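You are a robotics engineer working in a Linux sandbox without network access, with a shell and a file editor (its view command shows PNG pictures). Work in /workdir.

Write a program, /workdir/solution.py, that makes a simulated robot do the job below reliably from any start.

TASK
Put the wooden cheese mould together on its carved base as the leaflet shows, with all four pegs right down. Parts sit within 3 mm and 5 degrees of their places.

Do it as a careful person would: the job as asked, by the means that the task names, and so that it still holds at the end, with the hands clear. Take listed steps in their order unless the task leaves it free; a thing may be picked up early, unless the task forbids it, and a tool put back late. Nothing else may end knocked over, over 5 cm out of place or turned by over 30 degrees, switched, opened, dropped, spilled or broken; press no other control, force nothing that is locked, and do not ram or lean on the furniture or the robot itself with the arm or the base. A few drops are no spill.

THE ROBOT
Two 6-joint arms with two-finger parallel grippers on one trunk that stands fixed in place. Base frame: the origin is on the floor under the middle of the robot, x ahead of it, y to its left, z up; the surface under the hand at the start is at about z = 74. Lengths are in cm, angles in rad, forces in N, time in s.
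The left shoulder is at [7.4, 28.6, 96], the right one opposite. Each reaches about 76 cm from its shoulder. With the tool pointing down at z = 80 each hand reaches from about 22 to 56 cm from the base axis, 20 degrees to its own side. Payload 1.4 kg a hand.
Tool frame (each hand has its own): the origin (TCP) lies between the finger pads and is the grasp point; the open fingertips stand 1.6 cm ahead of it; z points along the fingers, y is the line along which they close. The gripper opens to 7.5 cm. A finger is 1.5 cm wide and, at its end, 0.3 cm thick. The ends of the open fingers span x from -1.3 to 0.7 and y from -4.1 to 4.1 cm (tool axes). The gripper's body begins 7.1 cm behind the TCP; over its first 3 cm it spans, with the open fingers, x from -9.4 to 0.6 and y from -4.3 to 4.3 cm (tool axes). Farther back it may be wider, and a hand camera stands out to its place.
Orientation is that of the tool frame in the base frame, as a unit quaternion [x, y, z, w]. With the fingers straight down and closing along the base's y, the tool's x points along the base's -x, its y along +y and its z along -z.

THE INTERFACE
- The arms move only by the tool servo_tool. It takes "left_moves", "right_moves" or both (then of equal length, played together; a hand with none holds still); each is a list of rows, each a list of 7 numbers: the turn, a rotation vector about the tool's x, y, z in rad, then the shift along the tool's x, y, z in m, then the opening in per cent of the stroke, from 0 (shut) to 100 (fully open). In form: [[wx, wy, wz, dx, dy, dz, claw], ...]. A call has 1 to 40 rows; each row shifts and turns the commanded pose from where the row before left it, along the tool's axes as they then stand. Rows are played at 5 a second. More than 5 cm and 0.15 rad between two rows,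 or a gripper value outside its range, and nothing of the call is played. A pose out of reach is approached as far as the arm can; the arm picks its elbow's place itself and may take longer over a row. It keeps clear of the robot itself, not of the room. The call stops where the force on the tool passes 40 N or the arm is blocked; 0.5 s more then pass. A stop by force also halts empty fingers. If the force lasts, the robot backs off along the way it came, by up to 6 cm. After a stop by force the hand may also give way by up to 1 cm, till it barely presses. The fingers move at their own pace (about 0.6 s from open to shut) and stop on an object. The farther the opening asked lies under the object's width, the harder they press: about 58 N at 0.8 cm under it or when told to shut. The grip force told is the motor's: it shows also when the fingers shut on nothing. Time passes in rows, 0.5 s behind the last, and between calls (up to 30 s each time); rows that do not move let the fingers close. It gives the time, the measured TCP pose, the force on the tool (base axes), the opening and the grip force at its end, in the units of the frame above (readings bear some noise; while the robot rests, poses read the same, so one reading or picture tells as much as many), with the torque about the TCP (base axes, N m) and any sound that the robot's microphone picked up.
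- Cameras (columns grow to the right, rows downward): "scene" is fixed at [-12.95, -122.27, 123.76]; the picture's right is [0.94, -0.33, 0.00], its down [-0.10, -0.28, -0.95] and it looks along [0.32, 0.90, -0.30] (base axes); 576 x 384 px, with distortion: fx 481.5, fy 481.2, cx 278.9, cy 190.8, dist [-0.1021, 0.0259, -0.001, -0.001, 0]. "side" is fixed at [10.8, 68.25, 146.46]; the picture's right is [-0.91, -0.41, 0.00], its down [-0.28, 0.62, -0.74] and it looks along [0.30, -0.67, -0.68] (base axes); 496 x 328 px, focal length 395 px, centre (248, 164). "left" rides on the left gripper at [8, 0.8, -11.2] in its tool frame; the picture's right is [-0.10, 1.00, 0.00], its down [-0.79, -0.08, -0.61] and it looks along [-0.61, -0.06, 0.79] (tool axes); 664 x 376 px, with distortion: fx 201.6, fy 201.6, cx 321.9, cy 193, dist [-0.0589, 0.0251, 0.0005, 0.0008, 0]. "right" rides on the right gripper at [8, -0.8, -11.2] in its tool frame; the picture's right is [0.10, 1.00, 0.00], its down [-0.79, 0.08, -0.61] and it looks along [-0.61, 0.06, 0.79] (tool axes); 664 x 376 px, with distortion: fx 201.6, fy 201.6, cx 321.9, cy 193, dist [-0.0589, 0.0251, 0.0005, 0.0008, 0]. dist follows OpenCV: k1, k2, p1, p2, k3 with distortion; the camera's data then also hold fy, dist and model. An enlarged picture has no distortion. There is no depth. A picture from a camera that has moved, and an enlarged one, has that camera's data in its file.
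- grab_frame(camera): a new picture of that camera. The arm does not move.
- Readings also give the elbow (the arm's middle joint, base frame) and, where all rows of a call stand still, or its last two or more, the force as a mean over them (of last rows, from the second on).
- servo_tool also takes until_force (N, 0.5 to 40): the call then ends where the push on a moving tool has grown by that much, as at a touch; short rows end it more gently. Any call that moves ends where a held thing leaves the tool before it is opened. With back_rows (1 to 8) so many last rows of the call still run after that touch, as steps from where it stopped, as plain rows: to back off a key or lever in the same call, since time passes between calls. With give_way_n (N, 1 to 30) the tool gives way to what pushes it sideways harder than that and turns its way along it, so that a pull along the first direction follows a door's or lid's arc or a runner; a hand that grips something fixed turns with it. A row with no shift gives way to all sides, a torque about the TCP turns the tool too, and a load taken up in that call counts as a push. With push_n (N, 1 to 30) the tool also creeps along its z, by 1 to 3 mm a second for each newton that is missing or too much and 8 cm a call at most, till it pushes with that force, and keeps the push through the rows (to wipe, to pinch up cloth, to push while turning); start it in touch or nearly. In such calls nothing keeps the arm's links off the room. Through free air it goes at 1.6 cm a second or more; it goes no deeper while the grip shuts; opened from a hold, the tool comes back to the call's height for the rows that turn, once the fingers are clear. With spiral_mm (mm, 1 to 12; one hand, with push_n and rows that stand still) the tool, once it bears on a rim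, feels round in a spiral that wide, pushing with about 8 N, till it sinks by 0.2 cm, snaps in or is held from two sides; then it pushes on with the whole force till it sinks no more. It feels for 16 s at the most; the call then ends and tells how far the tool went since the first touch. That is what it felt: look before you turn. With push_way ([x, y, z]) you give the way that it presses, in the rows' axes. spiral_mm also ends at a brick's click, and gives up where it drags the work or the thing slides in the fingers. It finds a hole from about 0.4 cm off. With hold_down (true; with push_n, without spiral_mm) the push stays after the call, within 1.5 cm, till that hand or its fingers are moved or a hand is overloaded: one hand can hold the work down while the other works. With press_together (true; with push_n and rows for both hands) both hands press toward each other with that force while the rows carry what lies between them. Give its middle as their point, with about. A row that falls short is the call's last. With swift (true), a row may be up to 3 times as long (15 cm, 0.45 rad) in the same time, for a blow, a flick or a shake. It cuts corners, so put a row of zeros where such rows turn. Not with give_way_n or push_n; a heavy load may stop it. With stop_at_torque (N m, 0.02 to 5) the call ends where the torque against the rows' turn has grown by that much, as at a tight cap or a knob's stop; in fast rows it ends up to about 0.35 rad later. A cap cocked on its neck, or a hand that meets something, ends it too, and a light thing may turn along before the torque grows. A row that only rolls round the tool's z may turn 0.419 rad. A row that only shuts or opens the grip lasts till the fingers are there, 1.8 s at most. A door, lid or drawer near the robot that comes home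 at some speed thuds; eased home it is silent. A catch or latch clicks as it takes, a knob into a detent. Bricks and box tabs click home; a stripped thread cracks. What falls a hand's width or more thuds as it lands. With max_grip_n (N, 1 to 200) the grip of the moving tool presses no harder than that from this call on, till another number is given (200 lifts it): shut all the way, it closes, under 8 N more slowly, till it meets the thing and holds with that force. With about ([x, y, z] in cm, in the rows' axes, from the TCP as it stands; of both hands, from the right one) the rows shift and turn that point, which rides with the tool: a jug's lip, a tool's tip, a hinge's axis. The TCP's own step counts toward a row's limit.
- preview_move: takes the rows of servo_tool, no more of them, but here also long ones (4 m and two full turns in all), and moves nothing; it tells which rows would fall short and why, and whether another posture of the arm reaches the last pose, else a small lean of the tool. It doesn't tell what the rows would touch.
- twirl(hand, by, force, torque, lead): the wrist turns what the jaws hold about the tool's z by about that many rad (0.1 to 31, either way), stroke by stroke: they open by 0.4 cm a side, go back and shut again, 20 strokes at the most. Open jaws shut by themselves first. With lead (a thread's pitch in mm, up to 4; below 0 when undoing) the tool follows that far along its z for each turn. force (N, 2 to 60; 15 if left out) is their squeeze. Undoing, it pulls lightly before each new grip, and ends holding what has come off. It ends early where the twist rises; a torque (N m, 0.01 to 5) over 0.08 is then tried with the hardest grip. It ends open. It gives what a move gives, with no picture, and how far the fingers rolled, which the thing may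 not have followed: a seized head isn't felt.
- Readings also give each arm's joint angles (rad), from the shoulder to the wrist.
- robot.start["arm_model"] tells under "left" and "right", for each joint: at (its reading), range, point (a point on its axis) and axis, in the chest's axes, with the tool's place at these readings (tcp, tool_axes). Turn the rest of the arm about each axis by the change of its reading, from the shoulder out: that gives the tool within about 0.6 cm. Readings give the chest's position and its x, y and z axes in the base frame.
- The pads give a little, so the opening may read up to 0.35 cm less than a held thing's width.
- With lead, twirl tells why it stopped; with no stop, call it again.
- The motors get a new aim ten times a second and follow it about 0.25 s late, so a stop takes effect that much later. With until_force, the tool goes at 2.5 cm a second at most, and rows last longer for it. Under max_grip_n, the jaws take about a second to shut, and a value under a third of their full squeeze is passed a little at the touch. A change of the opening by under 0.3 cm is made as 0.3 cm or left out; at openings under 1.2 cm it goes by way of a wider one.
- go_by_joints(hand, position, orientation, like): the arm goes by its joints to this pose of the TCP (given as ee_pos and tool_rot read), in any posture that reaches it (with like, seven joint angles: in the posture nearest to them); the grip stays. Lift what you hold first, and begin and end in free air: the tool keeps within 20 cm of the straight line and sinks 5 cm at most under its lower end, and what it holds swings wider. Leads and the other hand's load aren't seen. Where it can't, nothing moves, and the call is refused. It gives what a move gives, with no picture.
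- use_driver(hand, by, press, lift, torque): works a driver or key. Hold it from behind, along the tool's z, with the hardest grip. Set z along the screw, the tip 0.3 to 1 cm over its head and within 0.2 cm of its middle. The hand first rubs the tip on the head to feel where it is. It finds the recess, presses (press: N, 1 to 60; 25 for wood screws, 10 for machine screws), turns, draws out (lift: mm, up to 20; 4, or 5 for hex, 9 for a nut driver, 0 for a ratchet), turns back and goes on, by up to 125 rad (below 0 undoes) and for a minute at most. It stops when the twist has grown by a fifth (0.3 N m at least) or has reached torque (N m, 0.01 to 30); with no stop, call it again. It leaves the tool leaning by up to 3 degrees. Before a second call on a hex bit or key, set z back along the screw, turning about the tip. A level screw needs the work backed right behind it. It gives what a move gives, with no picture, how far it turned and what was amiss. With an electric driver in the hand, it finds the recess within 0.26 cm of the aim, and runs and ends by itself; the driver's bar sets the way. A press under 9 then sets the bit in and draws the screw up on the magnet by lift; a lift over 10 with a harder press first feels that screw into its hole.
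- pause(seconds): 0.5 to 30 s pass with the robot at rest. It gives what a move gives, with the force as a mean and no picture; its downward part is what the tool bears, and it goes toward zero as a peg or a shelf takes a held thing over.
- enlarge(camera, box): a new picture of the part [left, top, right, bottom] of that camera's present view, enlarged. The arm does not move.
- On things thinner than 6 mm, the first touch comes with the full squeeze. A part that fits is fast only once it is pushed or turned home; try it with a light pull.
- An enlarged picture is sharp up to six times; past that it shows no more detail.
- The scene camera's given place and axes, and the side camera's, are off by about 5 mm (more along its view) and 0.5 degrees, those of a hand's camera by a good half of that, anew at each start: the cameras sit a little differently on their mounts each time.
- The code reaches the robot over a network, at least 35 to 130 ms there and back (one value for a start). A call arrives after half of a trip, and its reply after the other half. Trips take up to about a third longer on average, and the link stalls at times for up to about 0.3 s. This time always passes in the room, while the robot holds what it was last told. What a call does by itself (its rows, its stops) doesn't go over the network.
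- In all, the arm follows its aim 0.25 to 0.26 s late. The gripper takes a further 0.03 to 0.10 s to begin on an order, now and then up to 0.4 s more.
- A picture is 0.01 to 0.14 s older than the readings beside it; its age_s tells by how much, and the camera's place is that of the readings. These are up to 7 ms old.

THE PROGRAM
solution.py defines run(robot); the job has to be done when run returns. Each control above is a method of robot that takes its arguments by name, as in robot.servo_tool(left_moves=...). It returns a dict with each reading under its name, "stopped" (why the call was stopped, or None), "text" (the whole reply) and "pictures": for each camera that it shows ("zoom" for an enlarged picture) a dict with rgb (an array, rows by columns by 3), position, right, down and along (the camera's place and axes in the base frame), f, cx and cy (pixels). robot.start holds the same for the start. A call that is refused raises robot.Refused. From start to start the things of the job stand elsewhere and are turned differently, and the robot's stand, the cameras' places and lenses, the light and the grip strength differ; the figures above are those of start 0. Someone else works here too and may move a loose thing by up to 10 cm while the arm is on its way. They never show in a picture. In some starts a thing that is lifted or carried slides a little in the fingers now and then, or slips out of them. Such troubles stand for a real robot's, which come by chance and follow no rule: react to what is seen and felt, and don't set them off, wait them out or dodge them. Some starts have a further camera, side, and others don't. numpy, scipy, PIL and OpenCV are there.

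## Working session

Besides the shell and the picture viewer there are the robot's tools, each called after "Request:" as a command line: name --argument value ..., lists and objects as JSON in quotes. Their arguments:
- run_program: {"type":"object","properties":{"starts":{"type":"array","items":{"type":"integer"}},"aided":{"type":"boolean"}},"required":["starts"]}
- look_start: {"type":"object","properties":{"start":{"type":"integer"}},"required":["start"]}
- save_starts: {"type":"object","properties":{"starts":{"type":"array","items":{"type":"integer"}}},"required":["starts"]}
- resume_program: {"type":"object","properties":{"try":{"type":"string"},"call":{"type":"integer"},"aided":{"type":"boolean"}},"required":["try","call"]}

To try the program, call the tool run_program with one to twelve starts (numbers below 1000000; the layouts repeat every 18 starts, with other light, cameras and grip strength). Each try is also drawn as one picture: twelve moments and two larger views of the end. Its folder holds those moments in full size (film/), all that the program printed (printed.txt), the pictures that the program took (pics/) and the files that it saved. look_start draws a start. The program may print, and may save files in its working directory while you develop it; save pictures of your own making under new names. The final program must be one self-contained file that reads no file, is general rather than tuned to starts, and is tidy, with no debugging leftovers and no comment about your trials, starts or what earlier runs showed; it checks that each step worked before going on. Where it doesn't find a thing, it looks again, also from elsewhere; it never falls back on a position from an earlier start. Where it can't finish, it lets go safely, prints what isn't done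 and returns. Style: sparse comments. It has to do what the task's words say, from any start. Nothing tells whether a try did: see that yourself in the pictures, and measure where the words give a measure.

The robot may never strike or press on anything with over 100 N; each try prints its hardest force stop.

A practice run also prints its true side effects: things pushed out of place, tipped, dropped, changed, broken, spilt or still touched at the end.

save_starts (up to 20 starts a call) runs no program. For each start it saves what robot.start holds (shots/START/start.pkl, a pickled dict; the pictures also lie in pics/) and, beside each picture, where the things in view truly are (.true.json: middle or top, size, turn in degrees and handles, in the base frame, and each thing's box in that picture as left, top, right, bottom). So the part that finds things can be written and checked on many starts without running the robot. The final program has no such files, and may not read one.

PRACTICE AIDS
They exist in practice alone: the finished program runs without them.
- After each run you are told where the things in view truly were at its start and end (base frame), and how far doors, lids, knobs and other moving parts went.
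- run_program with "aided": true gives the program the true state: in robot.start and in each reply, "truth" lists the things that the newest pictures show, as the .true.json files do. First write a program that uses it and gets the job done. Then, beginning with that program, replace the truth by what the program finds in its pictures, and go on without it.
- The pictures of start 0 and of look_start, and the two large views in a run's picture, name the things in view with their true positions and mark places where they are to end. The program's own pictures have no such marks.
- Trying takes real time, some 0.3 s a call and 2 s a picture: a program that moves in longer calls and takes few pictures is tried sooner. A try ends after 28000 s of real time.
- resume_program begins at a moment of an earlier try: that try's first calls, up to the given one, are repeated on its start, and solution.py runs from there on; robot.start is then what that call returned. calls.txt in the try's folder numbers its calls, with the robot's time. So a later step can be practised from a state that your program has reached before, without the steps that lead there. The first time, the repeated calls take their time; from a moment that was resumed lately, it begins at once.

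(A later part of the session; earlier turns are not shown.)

```bash
cd /workdir && cat src/h_job.py
```

```text
# ---------------------------------------------------------------- the job

class Job(Finder):
    def stray(self, arm):
        """The held part's pose in the seat it is meant for."""
        return inv(self.base.T @ arm.seat) @ arm.load

    def aim(self, arm, T):
        """The tool pose that holds the part at T in the seat it is meant for."""
        return self.base.T @ arm.seat @ T @ inv(arm.grip)

    def approach(self, arm, part, way, hold, width):
        """Brings the open fingers to a part; `way` is the pose, in its own frame, in which they are to meet it.
        Gives what they still lack."""
        def goal(up):
            return part.T @ way @ shift(z=up) @ hold

        anchor, fine = part.on or part, 0.13 if part.shape is PEG else 0.22
        if abs(arm.gap - width) > 0.2:
            arm.set_claw(width)
        if self.other(arm).held is not part:
            self.park(self.other(arm))
        arm.failures.append(goal(0))
        self.travel(arm, goal(6))
        self.see(arm, anchor, 2.2)
        hover = 2.2 if part.shape in (PEG, BASE) else 3.2
        arm.slide(goal(hover), pace=1.0)
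        self.see(arm, anchor, 2.0 if anchor.wall else 0.6)
        arm.settle(goal(hover), (0, 0, 1), (0.3, 0.25, 0.4, 0.035, 0.035, 0.035), goal(0), tries=5)
        arm.slide(goal(0.7 * part.lying), pace=0.8)
        arm.settle(goal(0), (0, 0, 1), (1.2 * fine, fine, fine, 0.025, 0.03, 0.025), goal(0), tries=5)
        return inv(arm.T) @ goal(0)

    def drag(self, part, arm, way, hold, shifts):
        part.drags += 1
        self.approach(arm, part, way, hold, TOUCH_GAP)
        arm.wipe(shifts, 5)
        self.survey()

    def grasp(self, arm, part, way, hold):
        lying = part.lying
        miss = self.approach(arm, part, way, hold, opening(part))
        if miss[2, 3] > 0.9:
            raise Trouble(f'the {arm.name} hand does not get round the {part.name}')
        arm.set_claw(0)
        if abs(arm.gap - (WALL_H - 0.05 if lying and part.wall else GRIPPED[part.shape])) > 0.35:
            raise Trouble(f'the {arm.name} hand missed the {part.name}')
        arm.failures.pop()
        if part.on is self.base:
            self.see(arm, self.base)
            arm.grip, arm.slack, arm.seat = inv(arm.T) @ part.T @ way, FIRM, part.seat @ way
        else:
            arm.grip, arm.slack, arm.seat = twist(np.r_[miss[:3, 3], rotv(miss)] * (1, 0, 1, 0, 1, 0)) @ inv(hold), LOOSE, None
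        if lying:
            arm.grip = arm.grip @ inv(way)
        arm.held, part.on, part.propped, part.T = part, None, False, arm.load

    def let_go(self, arm, seated):
        part, arm.held = arm.held, None
        part.T, part.on, part.seat = arm.load, self.base if seated else None, arm.seat
        if seated and part.shape is PEG:
            part.seat = shift(*(inv(self.base.T) @ self.peg_place(arm, HOLE_X, WALL_H - PEG_SHAFT))[:3, 3])
            part.T = pose(self.base.T[:3, :3], part.T[:3, 3])
        arm.set_claw(max(OPENING[part.shape], arm.gap + 1.3))
        arm.slide(shift(z=4) @ arm.T, pace=0.8)

    def draw_base(self, path, arm, hold):
        """Pinches a rail of the base and slides it along the path."""
        base = self.base
        moves = [offset(base.T, T) for T in path]
        self.grasp(arm, base, np.eye(4), hold)
        goals = [moved(shift(z=0.1) @ base.T, move) for move in moves]
        arm.slide(*(goals @ inv(arm.grip)), pace=1.0)
        aim = goals[-1]
        for _ in range(3):
            miss = offset(arm.load, goals[-1]) * (1, 1, 0, 0, 0, 1)
            if np.linalg.norm(miss) > 0.6 or abs(miss[5]) > 0.05:
                aim = moved(aim, miss)
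                arm.slide(aim @ inv(arm.grip), pace=0.6)
        arm.relax()
        self.let_go(arm, False)
        base.T = flat(*base.T[:2, 3], TABLE_Z, yaw_of(base.T))
        self.see(arm, base, 1.5)

    def land(self, arm, height):
        """Lowers the held part till it stands on something that is about so high."""
        arm.sink(arm.load[2, 3] - height + 0.3)
        for _ in range(4):
            before = arm.load[2, 3]
            arm.press(shift(z=-0.3) @ arm.T, 3)
            if before - arm.load[2, 3] < 0.3:
                break
        arm.relax()

    def gauge(self, arm, height, region=None):
        """The held part stands this high on the base: that tells how far off it is along the line of sight.
        A wall is first let settle flat between the fingers."""
        part, wall = arm.held, arm.held.wall
        if wall:
            arm.set_claw(THICK + 0.7)
            arm.set_claw(0)
        arm.slack = FIRM
        view = self.see(arm, self.base, 0.6, region)
        grip, share = arm.grip, part.share
        foot = shift(wall * part.shape.solids[0].pts[:, 0].max() * np.sign((inv(arm.load) @ arm.camera)[0, 3]))
        T = arm.load @ foot @ turn(y=wall * np.arcsin(arm.load[2, 0]))
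        sight = (T - arm.camera)[:3, 3]
        arm.grip = inv(arm.T) @ shift(*sight / sight[2] * (self.base.T[2, 3] + height - T[2, 3])) @ T @ inv(foot)
        arm.slack = ON_EDGE if wall else ON_TIP
        self.look(arm, view, self.base)
        arm.slack = FIRM
        if part.share < share - (0.25 if wall else 0.12):
            arm.grip = grip

    def put_tenon(self, arm):
        """Leaning a little, the wall is drawn across the groove till its lower edge catches in it."""
        base, inward = self.base, 2.8 * np.sign(inv(arm.seat)[1, 3])

        def goal(across, up, lean=4 * DEG):
            return self.aim(arm, shift(0, across, up) @ turn(x=lean))

        def height():
            return self.stray(arm)[2, 3]

        self.go(arm, goal(inward, 4.8, 0))
        self.see(arm, base, 2.2)
        for attempt, start in enumerate((0.15, 0.25, 0.1, 0.35, 0.0)):
            if attempt == 2 or arm.slack == LOOSE:
                arm.rise(1.3 - height())
                arm.slide(goal(inward, 1.8, 0), pace=0.8)
                self.see(arm, base)
                arm.settle(goal(inward, 0.6, 0), arm.grip[:3, 3], (0.25, 0.4, 0.3, 0.02, 0.03, 0.03), base.T, 0.8)
                self.land(arm, TABLE_Z + BASE_H)
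                self.gauge(arm, BASE_H)
            arm.rise(1.3 - height())
            arm.slide(goal(start, 1.2), pace=0.8)
            self.see(arm, base)
            arm.settle(goal(start, 0.6), arm.grip[:3, 3], (0.15, 0.08, 0.25, 0.015, 0.015, 0.008), base.T, 0.35)
            arm.sink(height() - 0.35)
            for across in (-0.3, -0.7, -1.1, -1.6):
                if height() > 0.3:
                    arm.slide(goal(across, -0.05), pace=0.25)
            arm.relax()
            self.see(arm, base)
            if height() < 0.4:
                arm.slide(goal(0, -0.1, 0), pace=0.3)
                arm.press(goal(0, 0, 0), 4)
                arm.relax()
                self.see(arm, base)
                if height() < 0.2:
                    return
        raise Trouble('a tenon wall does not go into its groove')

    def right_tenon(self, arm):
        """Works a wall that has ridden up back into its groove, and slides it to the middle."""
        if max(apply(self.stray(arm), ((-5, 0, 0), (5, 0, 0)))[:, 2]) > 0.2:
            for across in (0.5, -0.5, 0):
                arm.slide(self.aim(arm, shift(0, across, -0.1)), pace=0.25, force=-3 * UP)
        beyond = 0.0
        for left in range(5, -1, -1):
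            arm.relax()
            self.see(arm, self.base)
            off = self.stray(arm)[0, 3]
            if abs(off) < 0.15 or not left:
                break
            beyond = beyond * (beyond * off < 0) - (left < 5) * np.clip(0.7 * off, -0.6, 0.6)
            arm.slide(self.aim(arm, shift(beyond)), pace=0.3)

    def outward(self, arm):
        """The held slotted wall's seat in the world, with its y away from the base's middle."""
        return self.base.T @ min(SEATS[SLOTTED], key=lambda T: np.linalg.norm((T - arm.seat)[:3, 3]))

    def tips(self, arm):
        """The ends of the tenons that the held slotted wall passes over."""
        ends = np.array([apply(inv(self.outward(arm)) @ t.T, ((-9, 0, 3), (9, 0, 3))) for t in self.all(TENON, self.base)])
        return ends[range(2), ends[..., 1].argmax(1)]

    def before_tenons(self, arm, along, out, up=0.0):
        return shift(*self.outward(arm)[:3, :3] @ (along, out, up)) @ self.aim(arm, np.eye(4))

    def put_slotted(self, arm):
        """Sets the wall down on the base, before the tenons, and pushes it over them."""
        def goal(out, up):
            tips = self.tips(arm)
            return self.before_tenons(arm, tips[:, 0].mean(), tips[:, 1].max() + THICK / 2 + out, up)

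        self.go(arm, goal(1.8, 5.8))
        self.see(arm, self.base, 2.2)
        arm.slide(goal(1.2, 3), goal(0.8, 1.0), pace=0.6)
        self.see(arm, self.base)
        arm.settle(goal(0.5, 0), apply(arm.grip, (0, 0, 3)), (0.1, 0.15, 0.2, 0.02, 0.015, 0.012), self.outward(arm), 0.5)
        self.land(arm, TABLE_Z + DECK)
        self.see(arm, self.base)
        self.gauge(arm, DECK)
        self.push_home(arm)

    def push_home(self, arm):
        """Slides the held wall along the base, over the tenons and up to their shoulders."""
        def slots():
            return apply(inv(self.outward(arm)) @ arm.load, ((-SEAT, 0, 3), (SEAT, 0, 3)))

        def goal(out):
            return self.before_tenons(arm, 0.7 * self.tips(arm)[:, 0].mean(), out)

        def push(out, force):
            arm.slide(goal(out), pace=0.3, force=-force * self.outward(arm)[:3, 1] - 1.5 * UP)

        def lack():
            """How far the wall has still to go till it is over the ends of both tenons."""
            return slots()[:, 1].max() - THICK / 2 - self.tips(arm)[:, 1].min() + 0.55

        for attempt in range(7):
            if lack() < 0:
                break
            for _ in range(3):
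                aim = (goal(slots()[:, 1].mean()), apply(arm.grip, (0, 0, 3)), (0.08, 0.25, 0.3, 0.03, 0.02, 0.02),
                       self.outward(arm))
                if arm.settle(*aim, tries=0):
                    break
                arm.settle(*aim, tries=3, free=False)
                self.see(arm, self.base)
            if slots()[:, 2].max() > 3.07 or attempt:
                self.gauge(arm, DECK)
            before, drag = self.tips(arm)[:, 1], 0.8
            for _ in range(4):
                out = slots()[:, 1].mean() - min(lack() + 0.15, 1.2)
                push(out, drag)
                self.see(arm, self.base)
                drag += np.clip(slots()[:, 1].mean() - out, -0.3, 0.8)
                if lack() < 0 or (before - self.tips(arm)[:, 1]).max() > 0.25:
                    break
        else:
            raise Trouble('a slotted wall does not go over the tenons')
        for force in (1.3, 2, 3, 4, 5.5):
            push(-0.1, force)
            arm.relax()
            self.see(arm, self.base)
            if slots()[:, 1].max() < 0.06:
                break

    def peg_wall(self, arm):
        return min(self.all(TENON, self.base), key=lambda t: np.linalg.norm((t.T - self.base.T @ arm.seat)[:3, 3]))

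    def peg_place(self, arm, along=HOLE_X, height=TENON_TOP):
        """The held peg's pose with its tip on a point of the tenon wall in which its hole is."""
        seat, wall = self.base.T @ arm.seat, self.peg_wall(arm)
        spot = apply(wall.T, (np.sign((inv(wall.T) @ seat)[0, 3]) * along, 0, height))
        return flat(*spot[:2], TABLE_Z + DECK + height, yaw_of(seat))

    def peg_miss(self, arm):
        """How far the held peg's tip is beside its hole, and above the hole's mouth."""
        miss = (arm.load - self.peg_place(arm))[:3, 3]
        return np.hypot(*miss[:2]), miss[2]

    def corner(self, arm):
        return apply(self.peg_place(arm), box((-3, 3), (-3, 3), (-2, 2)))

    def put_peg(self, arm):
        base = self.base

        def goal(along, height):
            return self.peg_place(arm, along, height) @ inv(arm.grip)

        def rise(height):
            arm.rise(TABLE_Z + DECK + height - arm.load[2, 3])

        def look():
            self.see(arm, base, 0.5, self.corner(arm))
            return self.peg_miss(arm)

        def gauge():
            rise(WALL_H + 1.2)
            arm.slide(goal(GAUGE_X, WALL_H + 1.5), pace=0.6)
            arm.slack = LOOSE
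            look()
            arm.settle(goal(GAUGE_X, WALL_H), arm.grip[:3, 3], (0.25, 0.2, 0.3, 0.025, 0.025, 0.1), base.T, 0.8)
            self.land(arm, TABLE_Z + DECK + WALL_H)
            self.gauge(arm, DECK + WALL_H, self.corner(arm))

        def descend():
            """Down past the slotted wall, wide of it."""
            rise(WALL_H + 1.1)
            arm.slide(goal(HOLE_X + 0.4, WALL_H + 1), pace=0.6)
            arm.settle(goal(HOLE_X + 0.4, WALL_H + 0.8), arm.grip[:3, 3], (0.25, 0.3, 0.5, 0.03, 0.03, 0.1), base.T, tries=3)
            arm.slide(goal(HOLE_X + 0.4, TENON_TOP + 0.8), pace=0.5)

        def enter():
            for _ in range(4):
                if look()[1] > 1.6 or arm.slack == LOOSE:
                    return False
                aim = goal(HOLE_X, TENON_TOP), arm.grip[:3, 3], (0.08, 0.08, 0.15, 0.025, 0.025, 0.1), base.T, 0.4
                if arm.settle(*aim, tries=0):
                    break
                arm.settle(*aim, tries=5)
            arm.sink(self.peg_miss(arm)[1] + 0.8)
            arm.slack = IN_HOLE
            arm.press(shift(z=-0.3) @ arm.T, 4)
            for force in (7, 12):
                arm.press(shift(z=-0.3) @ arm.T, force)
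                arm.relax()
                aside, over = look()
                if not -0.45 < over < -0.22:
                    break
            return over < -0.33 and aside < 0.4

        self.go(arm, goal(GAUGE_X, WALL_H + 3.5))
        self.see(arm, base, 2.2)
        for attempt in range(8):
            if attempt % 2 == 0 or arm.slack == LOOSE:
                gauge()
            if self.peg_miss(arm)[1] > 1.5:
                descend()
            if enter():
                return self.drive(arm)
            if self.caught(arm):
                return
            rise(TENON_TOP + 1)
        raise Trouble('a peg does not find its hole')

    def caught(self, arm):
        """Lifts a pressed peg a little and tells whether its wall comes along; if so, both are set down again."""
        if arm.slack != IN_HOLE:
            return False
        wall, start = self.peg_wall(arm), arm.T
        hole = apply(inv(wall.T), self.peg_place(arm)[:3, 3])
        arm.rise(0.6)
        view = self.close_up(arm, self.base, 0.5, self.corner(arm))
        item = self.match(arm, view, arm.camera, self.base, 0.6)[2][self.things.index(wall)]
        if item.share > 0.6 and np.linalg.norm(apply(item.T - wall.T, hole)) < 0.3:
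            arm.slack = FIRM
            return False
        arm.slide(start, pace=0.3)
        arm.press(shift(z=-0.3) @ start, 8)
        arm.relax()
        return True

    def drive(self, arm):
        """Presses the held peg down its hole, no harder than it needs."""
        def left():
            return self.stray(arm)[2, 3]

        force, last, arm.slack = 10, left(), IN_HOLE
        while force < 33:
            before = left()
            arm.press(self.peg_place(arm, HOLE_X, WALL_H - PEG_SHAFT + max(before - 0.6, 0)) @ inv(arm.grip), force)
            if left() < -0.012 * force or before - left() < 0.3 or self.peg_miss(arm)[0] > 0.7:
                arm.relax()
                self.see(arm, self.base, 0.5, self.corner(arm))
                if self.peg_miss(arm)[0] > 0.5:
                    raise Trouble('a peg has left its hole')
                tips = apply(arm.T, gripper_points(arm.gap))[:, 2].min() - (TABLE_Z + DECK + WALL_H)
                if left() < 0.1 or last - 0.06 < left() and (left() < 0.25 or tips < 0.12):
                    break
                last = left()
            force += 4 * (before - left() < 0.8)
        arm.relax()

    def put(self, arm):
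        {TENON: self.put_tenon, SLOTTED: self.put_slotted, PEG: self.put_peg}[arm.held.shape](arm)
        self.let_go(arm, True)

    def free_seats(self, shape):
        return [k for k, seat in enumerate(SEATS[shape]) if self.vacant(self.base, seat)]

    def plan(self, part, k, things):
        """The safest way to a seat: risk, arm, how the part is met and held, its spin in the seat and the tool's tilt."""
        others, plans = [t for t in things if self.base not in (t, t.on) and t is not part], []
        for arm in self.arms:
            ways, grips, pick = pick_ways(arm, part, things)
            put = put_risk(arm, self.base.T, part.shape, k, others)
            risk = put.min(0) + pick.min(None if part.lying else 0)
            h = risk.argmin()
            w, g = np.unravel_index(pick.argmin(), pick.shape) if part.lying else (pick[:, h].argmin(), h)
            plans.append((risk[h], arm, ways[w], grips[g], SPINS[part.shape][put[:, h].argmin()], TILTS[h % len(TILTS)] * DEG))
        return min(plans, key=lambda plan: plan[0])

    def fill(self, shape, free):
        """Takes one loose part of this shape to one of the free seats; the hardest of the moves first."""
        parts = [t for t in self.all(shape) if t.on is not self.base]
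        best = {(part, k): self.plan(part, k, self.things) for part in parts for k in free}
        order = matchings([[best[part, k][0] for k in free] for part in parts])[1]
        part, k = max(((part, free[i]) for part, i in zip(parts, order)),
                      key=lambda key: (distance(key[0].pts, [self.base]) < 1, best[key][0]))
        if best[part, k][0] > HOPELESS and not part.on and part.relays < 2:
            return self.relay([part])
        self.move(part, SEATS[shape][k], *best[part, k])

    def lift(self, arm, part, way, hold, risk):
        if risk > 2 * HOPELESS:
            raise Trouble(f'a {part.name} is out of reach')
        holder, wedged = part.on, part.shape is PEG and part.propped and not part.lying
        self.grasp(arm, part, way, hold)
        part.mends, top = 0, arm.T[2, 3] + 3.5
        if wedged:
            upright = flat(*arm.load[:3, 3], yaw_of(arm.load)) @ inv(arm.grip)
            arm.slide(between(arm.T, upright, 0.5), upright, pace=0.3)
            arm.settle(upright, arm.grip[:3, 3], (0.3, 0.3, 0.4, 0.04, 0.04, 0.1), tries=3, free=False)
        elif holder is self.block:
            self.draw_peg(arm)
        arm.slide(shift(z=top - arm.T[2, 3]) @ arm.T, pace=0.6)

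    def draw_peg(self, arm):
        """Draws the held peg most of the way from the block. If it jams and the block comes along, it is put back."""
        peg, start, error = arm.held, arm.T, arm.error
        arm.slide(shift(z=2.1) @ start, pace=0.6)
        height, arm.slack = arm.T[2, 3], FIRM
        if self.look(arm, self.close_up(arm, self.block, 1), self.block, 1, 0.7) and arm.T[2, 3] > height - 0.6:
            arm.slack = LOOSE
            return
        arm.error = error
        arm.failures.append(start)
        arm.slide(start, pace=0.4)
        arm.relax()
        arm.held, peg.on, peg.T = None, self.block, self.block.T @ peg.seat
        raise Trouble('a peg jams in the block')

    def move(self, part, seat, risk, arm, way, hold, spin, tilt):
        lying = part.lying
        self.lift(arm, part, way, hold, risk)
        if lying:
            self.upend(arm, tilt)
        arm.seat = seat @ spin
        self.put(arm)

    def upend(self, arm, tilt):
        """Lets a lightly held peg swing upright between the fingers."""
        for depth in (2.4, 3, 3):
            self.go(arm, shift(z=2) @ sweep(arm, self.base, self.things, tilt, depth)[0][0])
            self.see(arm, self.base, 2.2)
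            (tools, hold), before = sweep(arm, self.base, self.things, tilt, depth), inv(arm.grip)
            arm.slide(*tools[:2], pace=0.6)
            arm.settle(tools[1], tol=(0.3, 0.3, 0.3, 0.04, 0.04, 0.04), tries=3)
            with arm.lightly(4):
                arm.slide(*tools[2:-1], pace=0.4)
                arm.settle(tools[-2], tol=(0.25, 0.25, 0.4, 0.04, 0.04, 0.04), tries=2, free=False)
                arm.relax()
            arm.slide(tools[-1], shift(z=depth + 2) @ tools[-1], pace=0.6)
            view, fits = self.close_up(arm, self.base, 2), []
            for s in (1, 0.7, 0.35, 0):
                arm.grip = inv(between(before, hold, s))
                self.look(arm, view, self.base)
                fits.append((arm.held.share + 0.03 * s, arm.grip))
            arm.grip = max(fits, key=lambda f: f[0])[1]
            if abs(tilt_of(arm.grip) - tilt) < 14 * DEG:
                return
        raise Trouble('a peg does not swing upright')

    def relay(self, parts):
        """Takes the easiest of these parts to a better place; a lying wall is stood up on the way."""
        picks = []
        for part, arm in itertools.product(parts, self.arms):
            ways, grips, risk = pick_ways(arm, part, self.things)
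            w, g = np.unravel_index(risk.argmin(), risk.shape)
            picks.append((arm, part, ways[w], grips[g], risk[w, g]))
        arm, part, *how = min(picks, key=lambda pick: pick[-1])
        part.relays += 1
        by_edges = part.lying and part.wall
        self.lift(arm, part, *how)
        self.set_down(self.hand_over(arm) if by_edges else arm)

    def hand_over(self, giver):
        """The other hand takes a wall, which is held by its edges, by its faces."""
        taker, wall = self.other(giver), giver.held
        offer = flat(38, 0, 90, 30 * DEG * giver.side) @ turn(x=45 * DEG * giver.side) @ shift(z=-WALL_H / 2)
        flip = min(WALL_FLIPS, key=lambda F: np.diag(offer @ inv(giver.grip @ F)) @ (1, 0, 1, 0))
        self.go(giver, offer @ inv(giver.grip @ flip))
        self.grasp(taker, wall, flip, TAKING_OVER)
        giver.held = None
        giver.set_claw(7.5)
        giver.slide(giver.T @ shift(z=-8), pace=1.0)
        return taker

    def set_down(self, arm):
        """Leaves the held part on a clear spot of the table from which it can be taken to a seat."""
        part, best = arm.held, (np.inf, None)
        others = [t for t in sum(self.lost, self.things) if t is not part]
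        for risk, T in resting_places(arm, others, self.area)[:150]:
            if risk + 2 < best[0]:
                later = min(self.plan(Thing(part.shape, T), k, others)[0] for k in self.free_seats(part.shape))
                best = min(best, (risk + later, T), key=lambda place: place[0])
        goal = best[1]
        self.go(arm, shift(z=2.5) @ goal @ inv(arm.grip))
        self.land(arm, goal[2, 3])
        goal[:2, 3] = arm.load[:2, 3]
        try:
            self.let_go(arm, False)
        finally:
            part.T = goal

    def fault(self, part):
        """How far a seated part is off, as a multiple of what is let pass."""
        T = inv(self.base.T @ part.seat) @ part.T
        if part.shape is PEG:
            return T[2, 3] / 0.16
        ends = apply(T, ((-5, 0, 0), (5, 0, 0)))
        if part.shape is SLOTTED:
            out = ends[:, 1] * -np.sign(inv(part.seat)[1, 3])
            return max(out.mean() / 0.2, out.max() / 0.28)
        return max(ends[:, 2].max() / 0.3, abs(T[0, 3]) / 0.4 * bool(self.free_seats(SLOTTED)))

    def inspect(self):
        """The seated parts that are off their places, in the order of building."""
        side, goal = vantage(self.base)
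        arm = self.arms[side < 0]
        self.go(arm, goal)
        self.look(arm, self.see(arm, self.base, 2.2), self.base, play=ASKEW)
        seated = [t for shape in SEATS for t in self.all(shape, self.base)]
        for part in seated:
            if part.share < 0.3:
                part.on = None
                raise Trouble(f'a {part.name} is not in its place')
        return [t for t in seated if self.fault(t) > (1, 1, 1.4, 1.8)[min(t.mends, 3)]]

    def mend(self, part):
        part.mends += 1
        ways, (tools, risk) = SPINS[part.shape], HOLDS[part.shape]
        pegs = [t for t in self.all(PEG, self.base) if t is not part]
        risk = risk + crowd_risk((part.T @ ways[:, None] @ tools)[None], THICK / 2, pegs)
        risk = risk + np.array([pick_ways(arm, part, self.things)[2][:len(ways)] for arm in self.arms])
        a, k, h = np.unravel_index(risk.argmin(), risk.shape)
        arm = self.arms[a]
        self.grasp(arm, part, ways[k], shift(z=0.35 * (part.shape is PEG)) @ tools[h])
        {TENON: self.right_tenon, SLOTTED: self.push_home, PEG: self.drive}[part.shape](arm)
        self.let_go(arm, True)

    def build(self):
        """Goes on from whatever state the mould is in; gives the parts that stay off their places."""
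        for arm in self.arms:
            if arm.held:
                (self.set_down if arm.seat is None else self.put)(arm)
        if not self.all(TENON, self.base) and (move := better_place(self.arms, self.things, self.base)):
            self.draw_base(*move)
        while True:
            faults = self.inspect() if self.all(TENON, self.base) else []
            open_shapes = [shape for shape in SEATS if self.free_seats(shape)]
            lying = [t for t in self.things if t.lying and t.drags < 3]
            if stuck := [(t, *way) for t in lying if (way := way_out(self.arms, t, self.things, self.area))]:
                self.drag(*stuck[0])
            elif fallen := [t for t in self.things if t.wall and (t.lying or t.propped)]:
                self.relay(fallen)
            elif mendable := [t for t in faults if t.mends < 5]:
                self.mend(mendable[0])
            elif open_shapes:
                self.fill(open_shapes[0], self.free_seats(open_shapes[0]))
            else:
                return faults

    def engaged(self, arm):
        """Whether the held part is so far in its seat that it must not be lifted."""
        if arm.seat is None or arm.held.mends:
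            return arm.seat is not None
        x, y, z = self.stray(arm)[:3, 3]
        if arm.held.shape is PEG:
            return z < 2.3 and np.hypot(x, y) < 0.7 or self.caught(arm)
        return z < 0.35 and np.hypot(x, y) < 5

    def back_off(self, arm):
        """Brings a hand up from the work; it keeps a part that has no footing."""
        with contextlib.suppress(Trouble):
            arm.relax()
        if arm.held and (arm.held is self.base or self.engaged(arm)):
            self.let_go(arm, arm.held is not self.base)
        elif not arm.held and not arm.claw:
            arm.set_claw(arm.gap + 1.6)
        if arm.T[2, 3] < 90:
            arm.slide(shift(z=5) @ arm.T, pace=0.8)

    def work(self):
        """Gives what is left undone."""
        undone, searches = [], 0
        for _ in range(12):
            try:
                self.survey()
                return [f'a {part.name} is not right in its place' for part in self.build()]
            except Trouble as trouble:
                undone, searches = [str(trouble)], searches + bool(self.lost)
                print('Starting over from what is there:', trouble)
            for arm in self.arms:
                with contextlib.suppress(Trouble):
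                    self.back_off(arm)
            if searches == 2:
                break
        return undone + [f'{len(free)} x {NAMES[shape]} not put in' for shape in SEATS if (free := self.free_seats(shape))]

    def clear(self):
        for arm in self.arms:
            with contextlib.suppress(Trouble):
                if arm.held:
                    self.set_down(arm)
                self.park(arm)
```

```bash
cd /workdir && cat src/a_base.py src/d_arm.py src/i_run.py
```

```text
"""Puts the wooden cheese mould together: tenon walls, slotted walls, then the four pegs.

Every part is measured by fitting its edges to the hand cameras' pictures, and each step is checked in the same way.
"""
import contextlib
import copy
import functools
import itertools

import cv2
import numpy as np
from scipy.spatial import ConvexHull
from scipy.spatial.transform import Rotation as Rot

UP = np.array([0.0, 0.0, 1.0])
DEG = np.pi / 180


def pose(R=None, p=(0, 0, 0)):
    T = np.eye(4)
    if R is not None:
        T[:3, :3] = R
    T[:3, 3] = p
    return T


def inv(T):
    return pose(T[:3, :3].T, -T[:3, :3].T @ T[:3, 3])


def rotm(v):
    return cv2.Rodrigues(np.asarray(v, float))[0]


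def rotv(R):
    return Rot.from_matrix(R[:3, :3]).as_rotvec()


def shift(x=0.0, y=0.0, z=0.0):
    return pose(None, (x, y, z))


def turn(x=0.0, y=0.0, z=0.0):
    return pose(rotm((x, y, z)))


def flat(x, y, z, yaw):
    return pose(rotm((0, 0, yaw)), (x, y, z))


def spins(n):
    return np.array([turn(z=2 * np.pi * k / n) for k in range(n)])


def yaw_of(T):
    return np.arctan2(T[1, 0], T[0, 0])


def apply(T, pts):
    return np.asarray(pts, float) @ T[:3, :3].T + T[:3, 3]


def between(A, B, t):
    return pose(A[:3, :3] @ rotm(rotv(inv(A) @ B) * t), A[:3, 3] + t * (B[:3, 3] - A[:3, 3]))


def offset(A, B):
    """Shift and turn from A to B, in world axes."""
    return np.r_[B[:3, 3] - A[:3, 3], rotv(B[:3, :3] @ A[:3, :3].T)]


def moved(T, d):
    return pose(rotm(d[3:]) @ T[:3, :3], T[:3, 3] + d[:3])


DOWN = turn(y=np.pi)

LOW = np.array([-2.58, -1.53, 0.035, -1.535, -1.535, -2.059])
HIGH = -LOW
HIGH[1:3] = 2.05, 3.05
UPPER, FORE, FORE_BEND = 26.4, np.hypot(24.5, 6.0), np.arctan2(6.0, 24.5)


def joints(side, T):
    """Azimuth, shoulder, elbow, wrist pitch, yaw and roll for tool poses; and the spare reach in cm."""
    x, z = T[..., :3, 0], T[..., :3, 2]
    w = T[..., :3, 3] - 16.63 * z - 4.4 * x - (6.0, 30.0 * side, 96.0)
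    az = np.arctan2(w[..., 1], w[..., 0])
    out = np.stack([np.cos(az), np.sin(az), 0 * az], -1)
    lean = np.arctan2((z * out).sum(-1), -z[..., 2])
    q5 = np.arcsin(np.clip(z[..., 1] * out[..., 0] - z[..., 0] * out[..., 1], -1, 1))
    fwd = np.cos(lean)[..., None] * out + np.sin(lean)[..., None] * UP
    q6 = np.arctan2((x * np.cross(z, fwd)).sum(-1), -(x * fwd).sum(-1))
    r = np.hypot(w[..., 0], w[..., 1]) - 2.0 - 7.4 * np.sin(lean)
    h = w[..., 2] + 7.4 * np.cos(lean)
    d = np.hypot(r, h)
    bend = np.arccos(np.clip((d * d - UPPER ** 2 - FORE ** 2) / (2 * UPPER * FORE), -1, 0.98))
    q2 = np.arctan2(r, h) - np.arctan2(FORE * np.sin(bend), UPPER + FORE * np.cos(bend))
    q3 = bend + FORE_BEND
    return np.stack([az, q2, q3, np.pi - lean - q2 - q3, q5, q6], -1), UPPER + FORE - d


def tool_pose(side, q):
    T = flat(6.0, 30.0 * side, 96.0, q[0]) @ shift(2.0) @ turn(y=q[1]) @ shift(z=UPPER) @ turn(y=q[2] - np.pi / 2)
    T = T @ shift(24.5, 0, 6.0) @ turn(y=q[3] - np.pi / 2) @ shift(z=-7.4) @ turn(x=q[4]) @ turn(z=q[5])
    return T @ shift(-4.4, 0, -16.63) @ DOWN


def jacobian(side, q, point=(0, 0, 0)):
    at = tool_pose(side, q) @ shift(*point)
    return np.array([offset(at, tool_pose(side, q + d) @ shift(*point)) for d in np.eye(6) * 1e-3]).T * 1e3


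def leeway(side, T):
    """How far tool poses lie inside the arm's reach, in about cm; below 0 they are out of it."""
    q, spare = joints(side, T)
    return np.minimum(spare, 20 * np.minimum(q - LOW, HIGH - q).min(-1))


# ---------------------------------------------------------------- one arm

class Trouble(Exception):
    """A step did not go as it should."""


# Per joint: how far the command must lead before it moves, and how much a small step scatters.
FRICTION = np.array([0.7, 1.8, 1.15, 0.8, 0.8, 0.85]) * DEG
SCATTER = np.array([0.12, 0.25, 0.3, 0.1, 0.07, 0.3]) * DEG
STIFFNESS = np.array([80, 80, 80, 10, 10, 10]) * 100.0
# How far a fit may move a held thing in the fingers.
LOOSE, FIRM = (0.15, 0.05, 0.2, 0.008, 0.04, 0.008), 0.0
ON_TIP, ON_EDGE = (0.15, 0.05, 0.01, 0.008, 0.05, 0), (0.25, 0.06, 0.01, 0.012, 0.002, 0.015)
IN_HOLE = (0.01, 0.02, 0.15, 0.004, 0.01, 0)
MOVING = np.array([[k >> j & 1 for j in range(6)] for k in range(1, 64)], float)


class Arm:
    """Poses given to it are true ones; `error` (in axes that swing with the arm) leads there from the readings."""

    def __init__(self, robot, name):
        self.robot, self.name, self.side = robot, name, 1 if name == 'left' else -1
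        self.take(robot.start)
        self.command = self.read
        self.lens = View(robot.start['pictures'][name])
        self.mount, self.calibrated = inv(self.read) @ self.lens.C, False
        self.error = np.zeros(6)
        self.claw = 100.0
        self.stick = FRICTION * [[1, 1.1, 1, 0.9, 0.9, 0.9], [1, 0.9, 1, 0.9, 1, 1]]
        self.held = self.grip = self.seat = None
        self.slack, self.failures = FIRM, []

    def take(self, reply):
        signs = (-self.side, 1, 1, 1, self.side, self.side)
        q = (np.delete(reply[self.name + '_joint angles'], 2) - (0, 0, 0, 0, np.pi / 2, 0)) * signs
        T = pose(Rot.from_quat(reply[self.name + '_tool_rot']).as_matrix(), reply[self.name + '_ee_pos'])
        weight = np.repeat((0.07, 0.5), 3)
        J = jacobian(self.side, q) * weight[:, None]
        self.q = q + np.linalg.solve(J.T @ J + np.eye(6), J.T @ (offset(tool_pose(self.side, q), T) * weight))
        self.read, self.gap = tool_pose(self.side, self.q), reply[self.name + '_finger_gap']

    def swing(self, T):
        return np.kron(np.eye(2), rotm((0, 0, np.arctan2(T[1, 3] - 30 * self.side, T[0, 3] - 6))))

    @property
    def T(self):
        return moved(self.read, self.swing(self.read) @ self.error)

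    @property
    def camera(self):
        return self.T @ self.mount

    @property
    def load(self):
        """The held thing's pose."""
        return self.T @ self.grip

    def correct(self, T):
        self.error = self.swing(self.read).T @ offset(self.read, T)

    def angles(self, T):
        """The joint readings at which the tool truly is at T."""
        return joints(self.side, moved(T, -self.swing(T) @ self.error))[0]

    def play(self, qs, **options):
        rows, poses, last = [], [], self.command
        for q in qs:
            goal = tool_pose(self.side, np.clip(q, LOW + (0, 0, FORE_BEND, 0, 0, 0), HIGH))
            if goal[0, 3] < 32:
                tries = goal + np.arange(0, 12, 0.1)[:, None, None] * (shift(1) - np.eye(4))
                goal = tries[np.argmax(clearance(tries, gripper_points(max(self.gap, 0.075 * self.claw)), ROBOT) > 0.25)]
            d = offset(last, goal)
            n = int(max(np.linalg.norm(d[:3]) / 4.8, np.linalg.norm(d[3:]) / 0.145)) + 1
            for T in [between(last, goal, k / n) for k in range(1, n + 1)]:
                step = inv(last) @ T
                rows.append([*map(float, rotv(step)), *map(float, step[:3, 3] / 100), float(self.claw)])
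                poses.append(last := T)
        for i in range(0, len(rows), 40):
            reply = self.robot.servo_tool(**{self.name + '_moves': rows[i:i + 40]}, **options)
            self.take(reply)
            self.command = self.read if reply['stopped'] else poses[i:i + 40][-1]
            if self.held and not self.claw and self.gap < (0.3 if self.held.shape is BASE else 0.9):
                part, self.held = self.held, None
                raise Trouble(f'a {part.name} slipped out of the {self.name} hand')
            if reply['stopped']:
                raise Trouble(reply['stopped'])
            if 'out of reach' in reply['text']:
                self.rejoin()
                raise Trouble(f'the {self.name} arm fell short')

    def rejoin(self):
        """Sets the command to where the arm stands: the robot may have cut rows short."""
        self.command = self.read
        with contextlib.suppress(self.robot.Refused):
            self.take(self.robot.go_by_joints(hand=self.name, position=self.read[:3, 3].tolist(),
                                              orientation=Rot.from_matrix(self.read[:3, :3]).as_quat().tolist()))

    def follow(self, qs, strain=0.0):
        """Plays joint angles, each ahead by the friction that holds its joint back."""
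        qs = np.array(qs)
        lead, leads = np.zeros(6), []
        for step in np.diff(qs, axis=0, prepend=[self.q]):
            lead = np.clip(lead + 2.5 * step, -0.75 * self.stick[0], 0.75 * self.stick[1])
            leads.append(lead)
        qs = qs + strain
        self.play([*(qs + leads), *[qs[-1] + lead] * 2, qs[-1]])

    def stretch(self, A, B, pace, swing=False):
        """Poses from A to B, eased in and out: on a straight line, or by the joints."""
        qa, qb = joints(self.side, np.array([A, B]))[0]
        size = max(np.linalg.norm(B[:3, 3] - A[:3, 3]) / pace, np.abs(qb - qa).max() / 0.11 if swing else 0,
                   np.linalg.norm(rotv(inv(A) @ B)) / 0.11)
        t = np.arange(1, (n := int(1.25 * size) + 1) + 1) / n
        t = 0.5 * t + 0.25 * (1 - np.cos(np.pi * t))
        return [tool_pose(self.side, qa + s * (qb - qa)) if swing else between(A, B, s) for s in t]

    def slide(self, *goals, pace=1.5, force=np.zeros(3)):
        """Moves on straight lines, allowing for a force that the held thing's foot has to exert."""
        poses = [self.T, *goals]
        strain = force @ jacobian(self.side, self.q, self.grip[:3, 3])[:3] / STIFFNESS if self.held else 0.0
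        self.follow([self.angles(T) for A, B in zip(poses, poses[1:]) for T in self.stretch(A, B, pace)], strain)

    def settle(self, goal, point=(0, 0, 0), tol=(0.15, 0.15, 0.2, 0.02, 0.02, 0.02), axes=np.eye(4), above=0.0, tries=8,
               free=True):
        """Nudges the joints over their friction till the tool's `point` is within tol (along axes) of goal's,
        or that far above it on the arc along which the shoulder alone lowers it."""
        tol = np.asarray(tol, float)
        for left in range(tries, -1, -1):
            J = jacobian(self.side, self.q, point)
            miss = offset(self.T @ shift(*point), goal @ shift(*point))
            scale = np.kron(np.eye(2), axes[:3, :3].T) / tol[:, None]
            if above:
                scale = scale @ (np.eye(6) - np.outer(J[:, 1] / J[2, 1] - np.eye(6)[2], np.eye(6)[2]))
                miss += above * J[:, 1] / J[2, 1]
            miss, J = scale @ miss, scale @ J
            if np.abs(miss).max() < 1 or not left:
                return np.abs(miss).max() < 1
            A = J * MOVING[:, None]
            dq = np.linalg.solve(A.swapaxes(1, 2) @ A + np.diag(0.002 / SCATTER ** 2), (miss @ A)[..., None])[..., 0]
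            cost = ((dq @ J.T - miss) ** 2).sum(1) + 0.3 * ((A * (SCATTER + 0.25 * np.abs(dq))[:, None]) ** 2).sum((1, 2))
            self.nudge(dq[np.argmin(cost + 0.1 * MOVING.sum(1))], free)

    def nudge(self, dq, learn):
        q, way, moving = self.q, (dq > 0).astype(int), np.abs(dq) > 0.02 * DEG
        stick = self.stick[way, range(6)]
        if np.abs(dq).max() < 0.5 * DEG:
            self.play([q + moving * (1.5 * np.sign(dq) * stick + 1.6 * dq), q + dq])
        else:
            self.play([q + moving * (np.sign(dq) * stick + 0.8 * dq)] * 3 + [q + 0.8 * dq])
        got = (self.q - q) * np.sign(dq)
        lack = np.where(got < np.minimum(0.05 * DEG, 0.4 * np.abs(dq)), 0.1 * FRICTION, 0.5 * (np.abs(dq) - got))
        stick = stick + learn * moving * np.clip(lack, -0.15 * FRICTION, 0.15 * FRICTION)
        self.stick[way, range(6)] = np.clip(stick, 0.4 * FRICTION, 1.8 * FRICTION)

    def sink(self, depth):
        """Lowers the hand by the shoulder alone; friction holds the other joints where they are."""
        q, way = self.q, np.eye(6)[1]
        dq = -depth / jacobian(self.side, q)[2, 1]
        lead = np.sign(dq) * self.stick[int(dq > 0), 1]
        self.play([q + way * (lead + s * dq) for s in (0, 0.3, 0.6, 0.9, 0.9)] + [q + way * dq])

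    def rise(self, height):
        top = self.T[2, 3] + height
        for more in (0.4, 0.9, 1.5, 2.2):
            if top - self.T[2, 3] > 0.3:
                self.sink(self.T[2, 3] - top - more)

    def press(self, goal, newtons):
        """Eases the command to where the tool, held at goal, bears down so hard with the held thing's foot."""
        q, force = self.angles(goal), -newtons * UP
        J = jacobian(self.side, q, self.grip[:3, 3])
        way = np.linalg.solve(J, np.r_[-UP, 0, 0, 0])
        end = q + force @ J[:3] / STIFFNESS + np.clip(way, -0.6 * self.stick[0], 0.6 * self.stick[1])
        start = joints(self.side, self.command)[0]
        self.play([start + s * (end - start) for s in (0.25, 0.5, 0.75, 1, 1)])

    def wipe(self, shifts, newtons):
        """Bears down with the fingertips, and keeps that up while they go by these shifts, each with a lead."""
        shifts = [d * (1 + 2 / np.linalg.norm(d)) for d in shifts if d.any()]
        poses = [shift(*d) @ self.T for d in np.cumsum([np.zeros(3), *shifts], axis=0)]
        qs = [self.angles(T) for A, B in zip(poses, poses[1:]) for T in self.stretch(A, B, 1.0)]
        self.play([self.q] * 8 + qs, push_n=newtons, push_way=(-self.read[2, :3]).tolist())
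        self.slide(shift(z=5) @ self.T, pace=1.0)
        self.rejoin()

    def relax(self):
        start = joints(self.side, self.command)[0]
        self.play([start + s * (self.q - start) for s in (0.4, 0.8, 1)])

    def set_claw(self, width):
        self.claw = float(np.clip(width / 7.5 * 100, 0, 100))
        self.play([self.q] * 4)

    @contextlib.contextmanager
    def lightly(self, newtons):
        try:
            self.play([self.q] * 4, max_grip_n=newtons)
            yield
        finally:
            self.play([self.q] * 4, max_grip_n=200)

    def picture(self, pts=None):
        """A picture from the hand's camera; enlarged round pts (world) if given."""
        if pts is None:
            return View(self.robot.grab_frame(camera=self.name)['pictures'][self.name])
        X = apply(inv(self.camera), pts)
        X[:, 2] = np.maximum(X[:, 2], np.maximum(0.5 * np.hypot(X[:, 0], X[:, 1]), 1))
        uv = cv2.projectPoints(X, np.zeros(3), np.zeros(3), self.lens.K, self.lens.dist)[0][:, 0]
        lo, hi = np.clip(uv.min(0), 0, self.lens.size - 60), np.clip(uv.max(0), 60, self.lens.size)
        frame = [int(v) for v in (*lo, *np.maximum(hi, lo + 40))]
        return View(self.robot.enlarge(camera=self.name, box=frame)['pictures']['zoom'])


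def run(robot):
    job = Job(robot)
    undone = job.work()
    job.clear()
    print('Not done: ' + '; '.join(undone) if undone else 'The mould is put together.')
```

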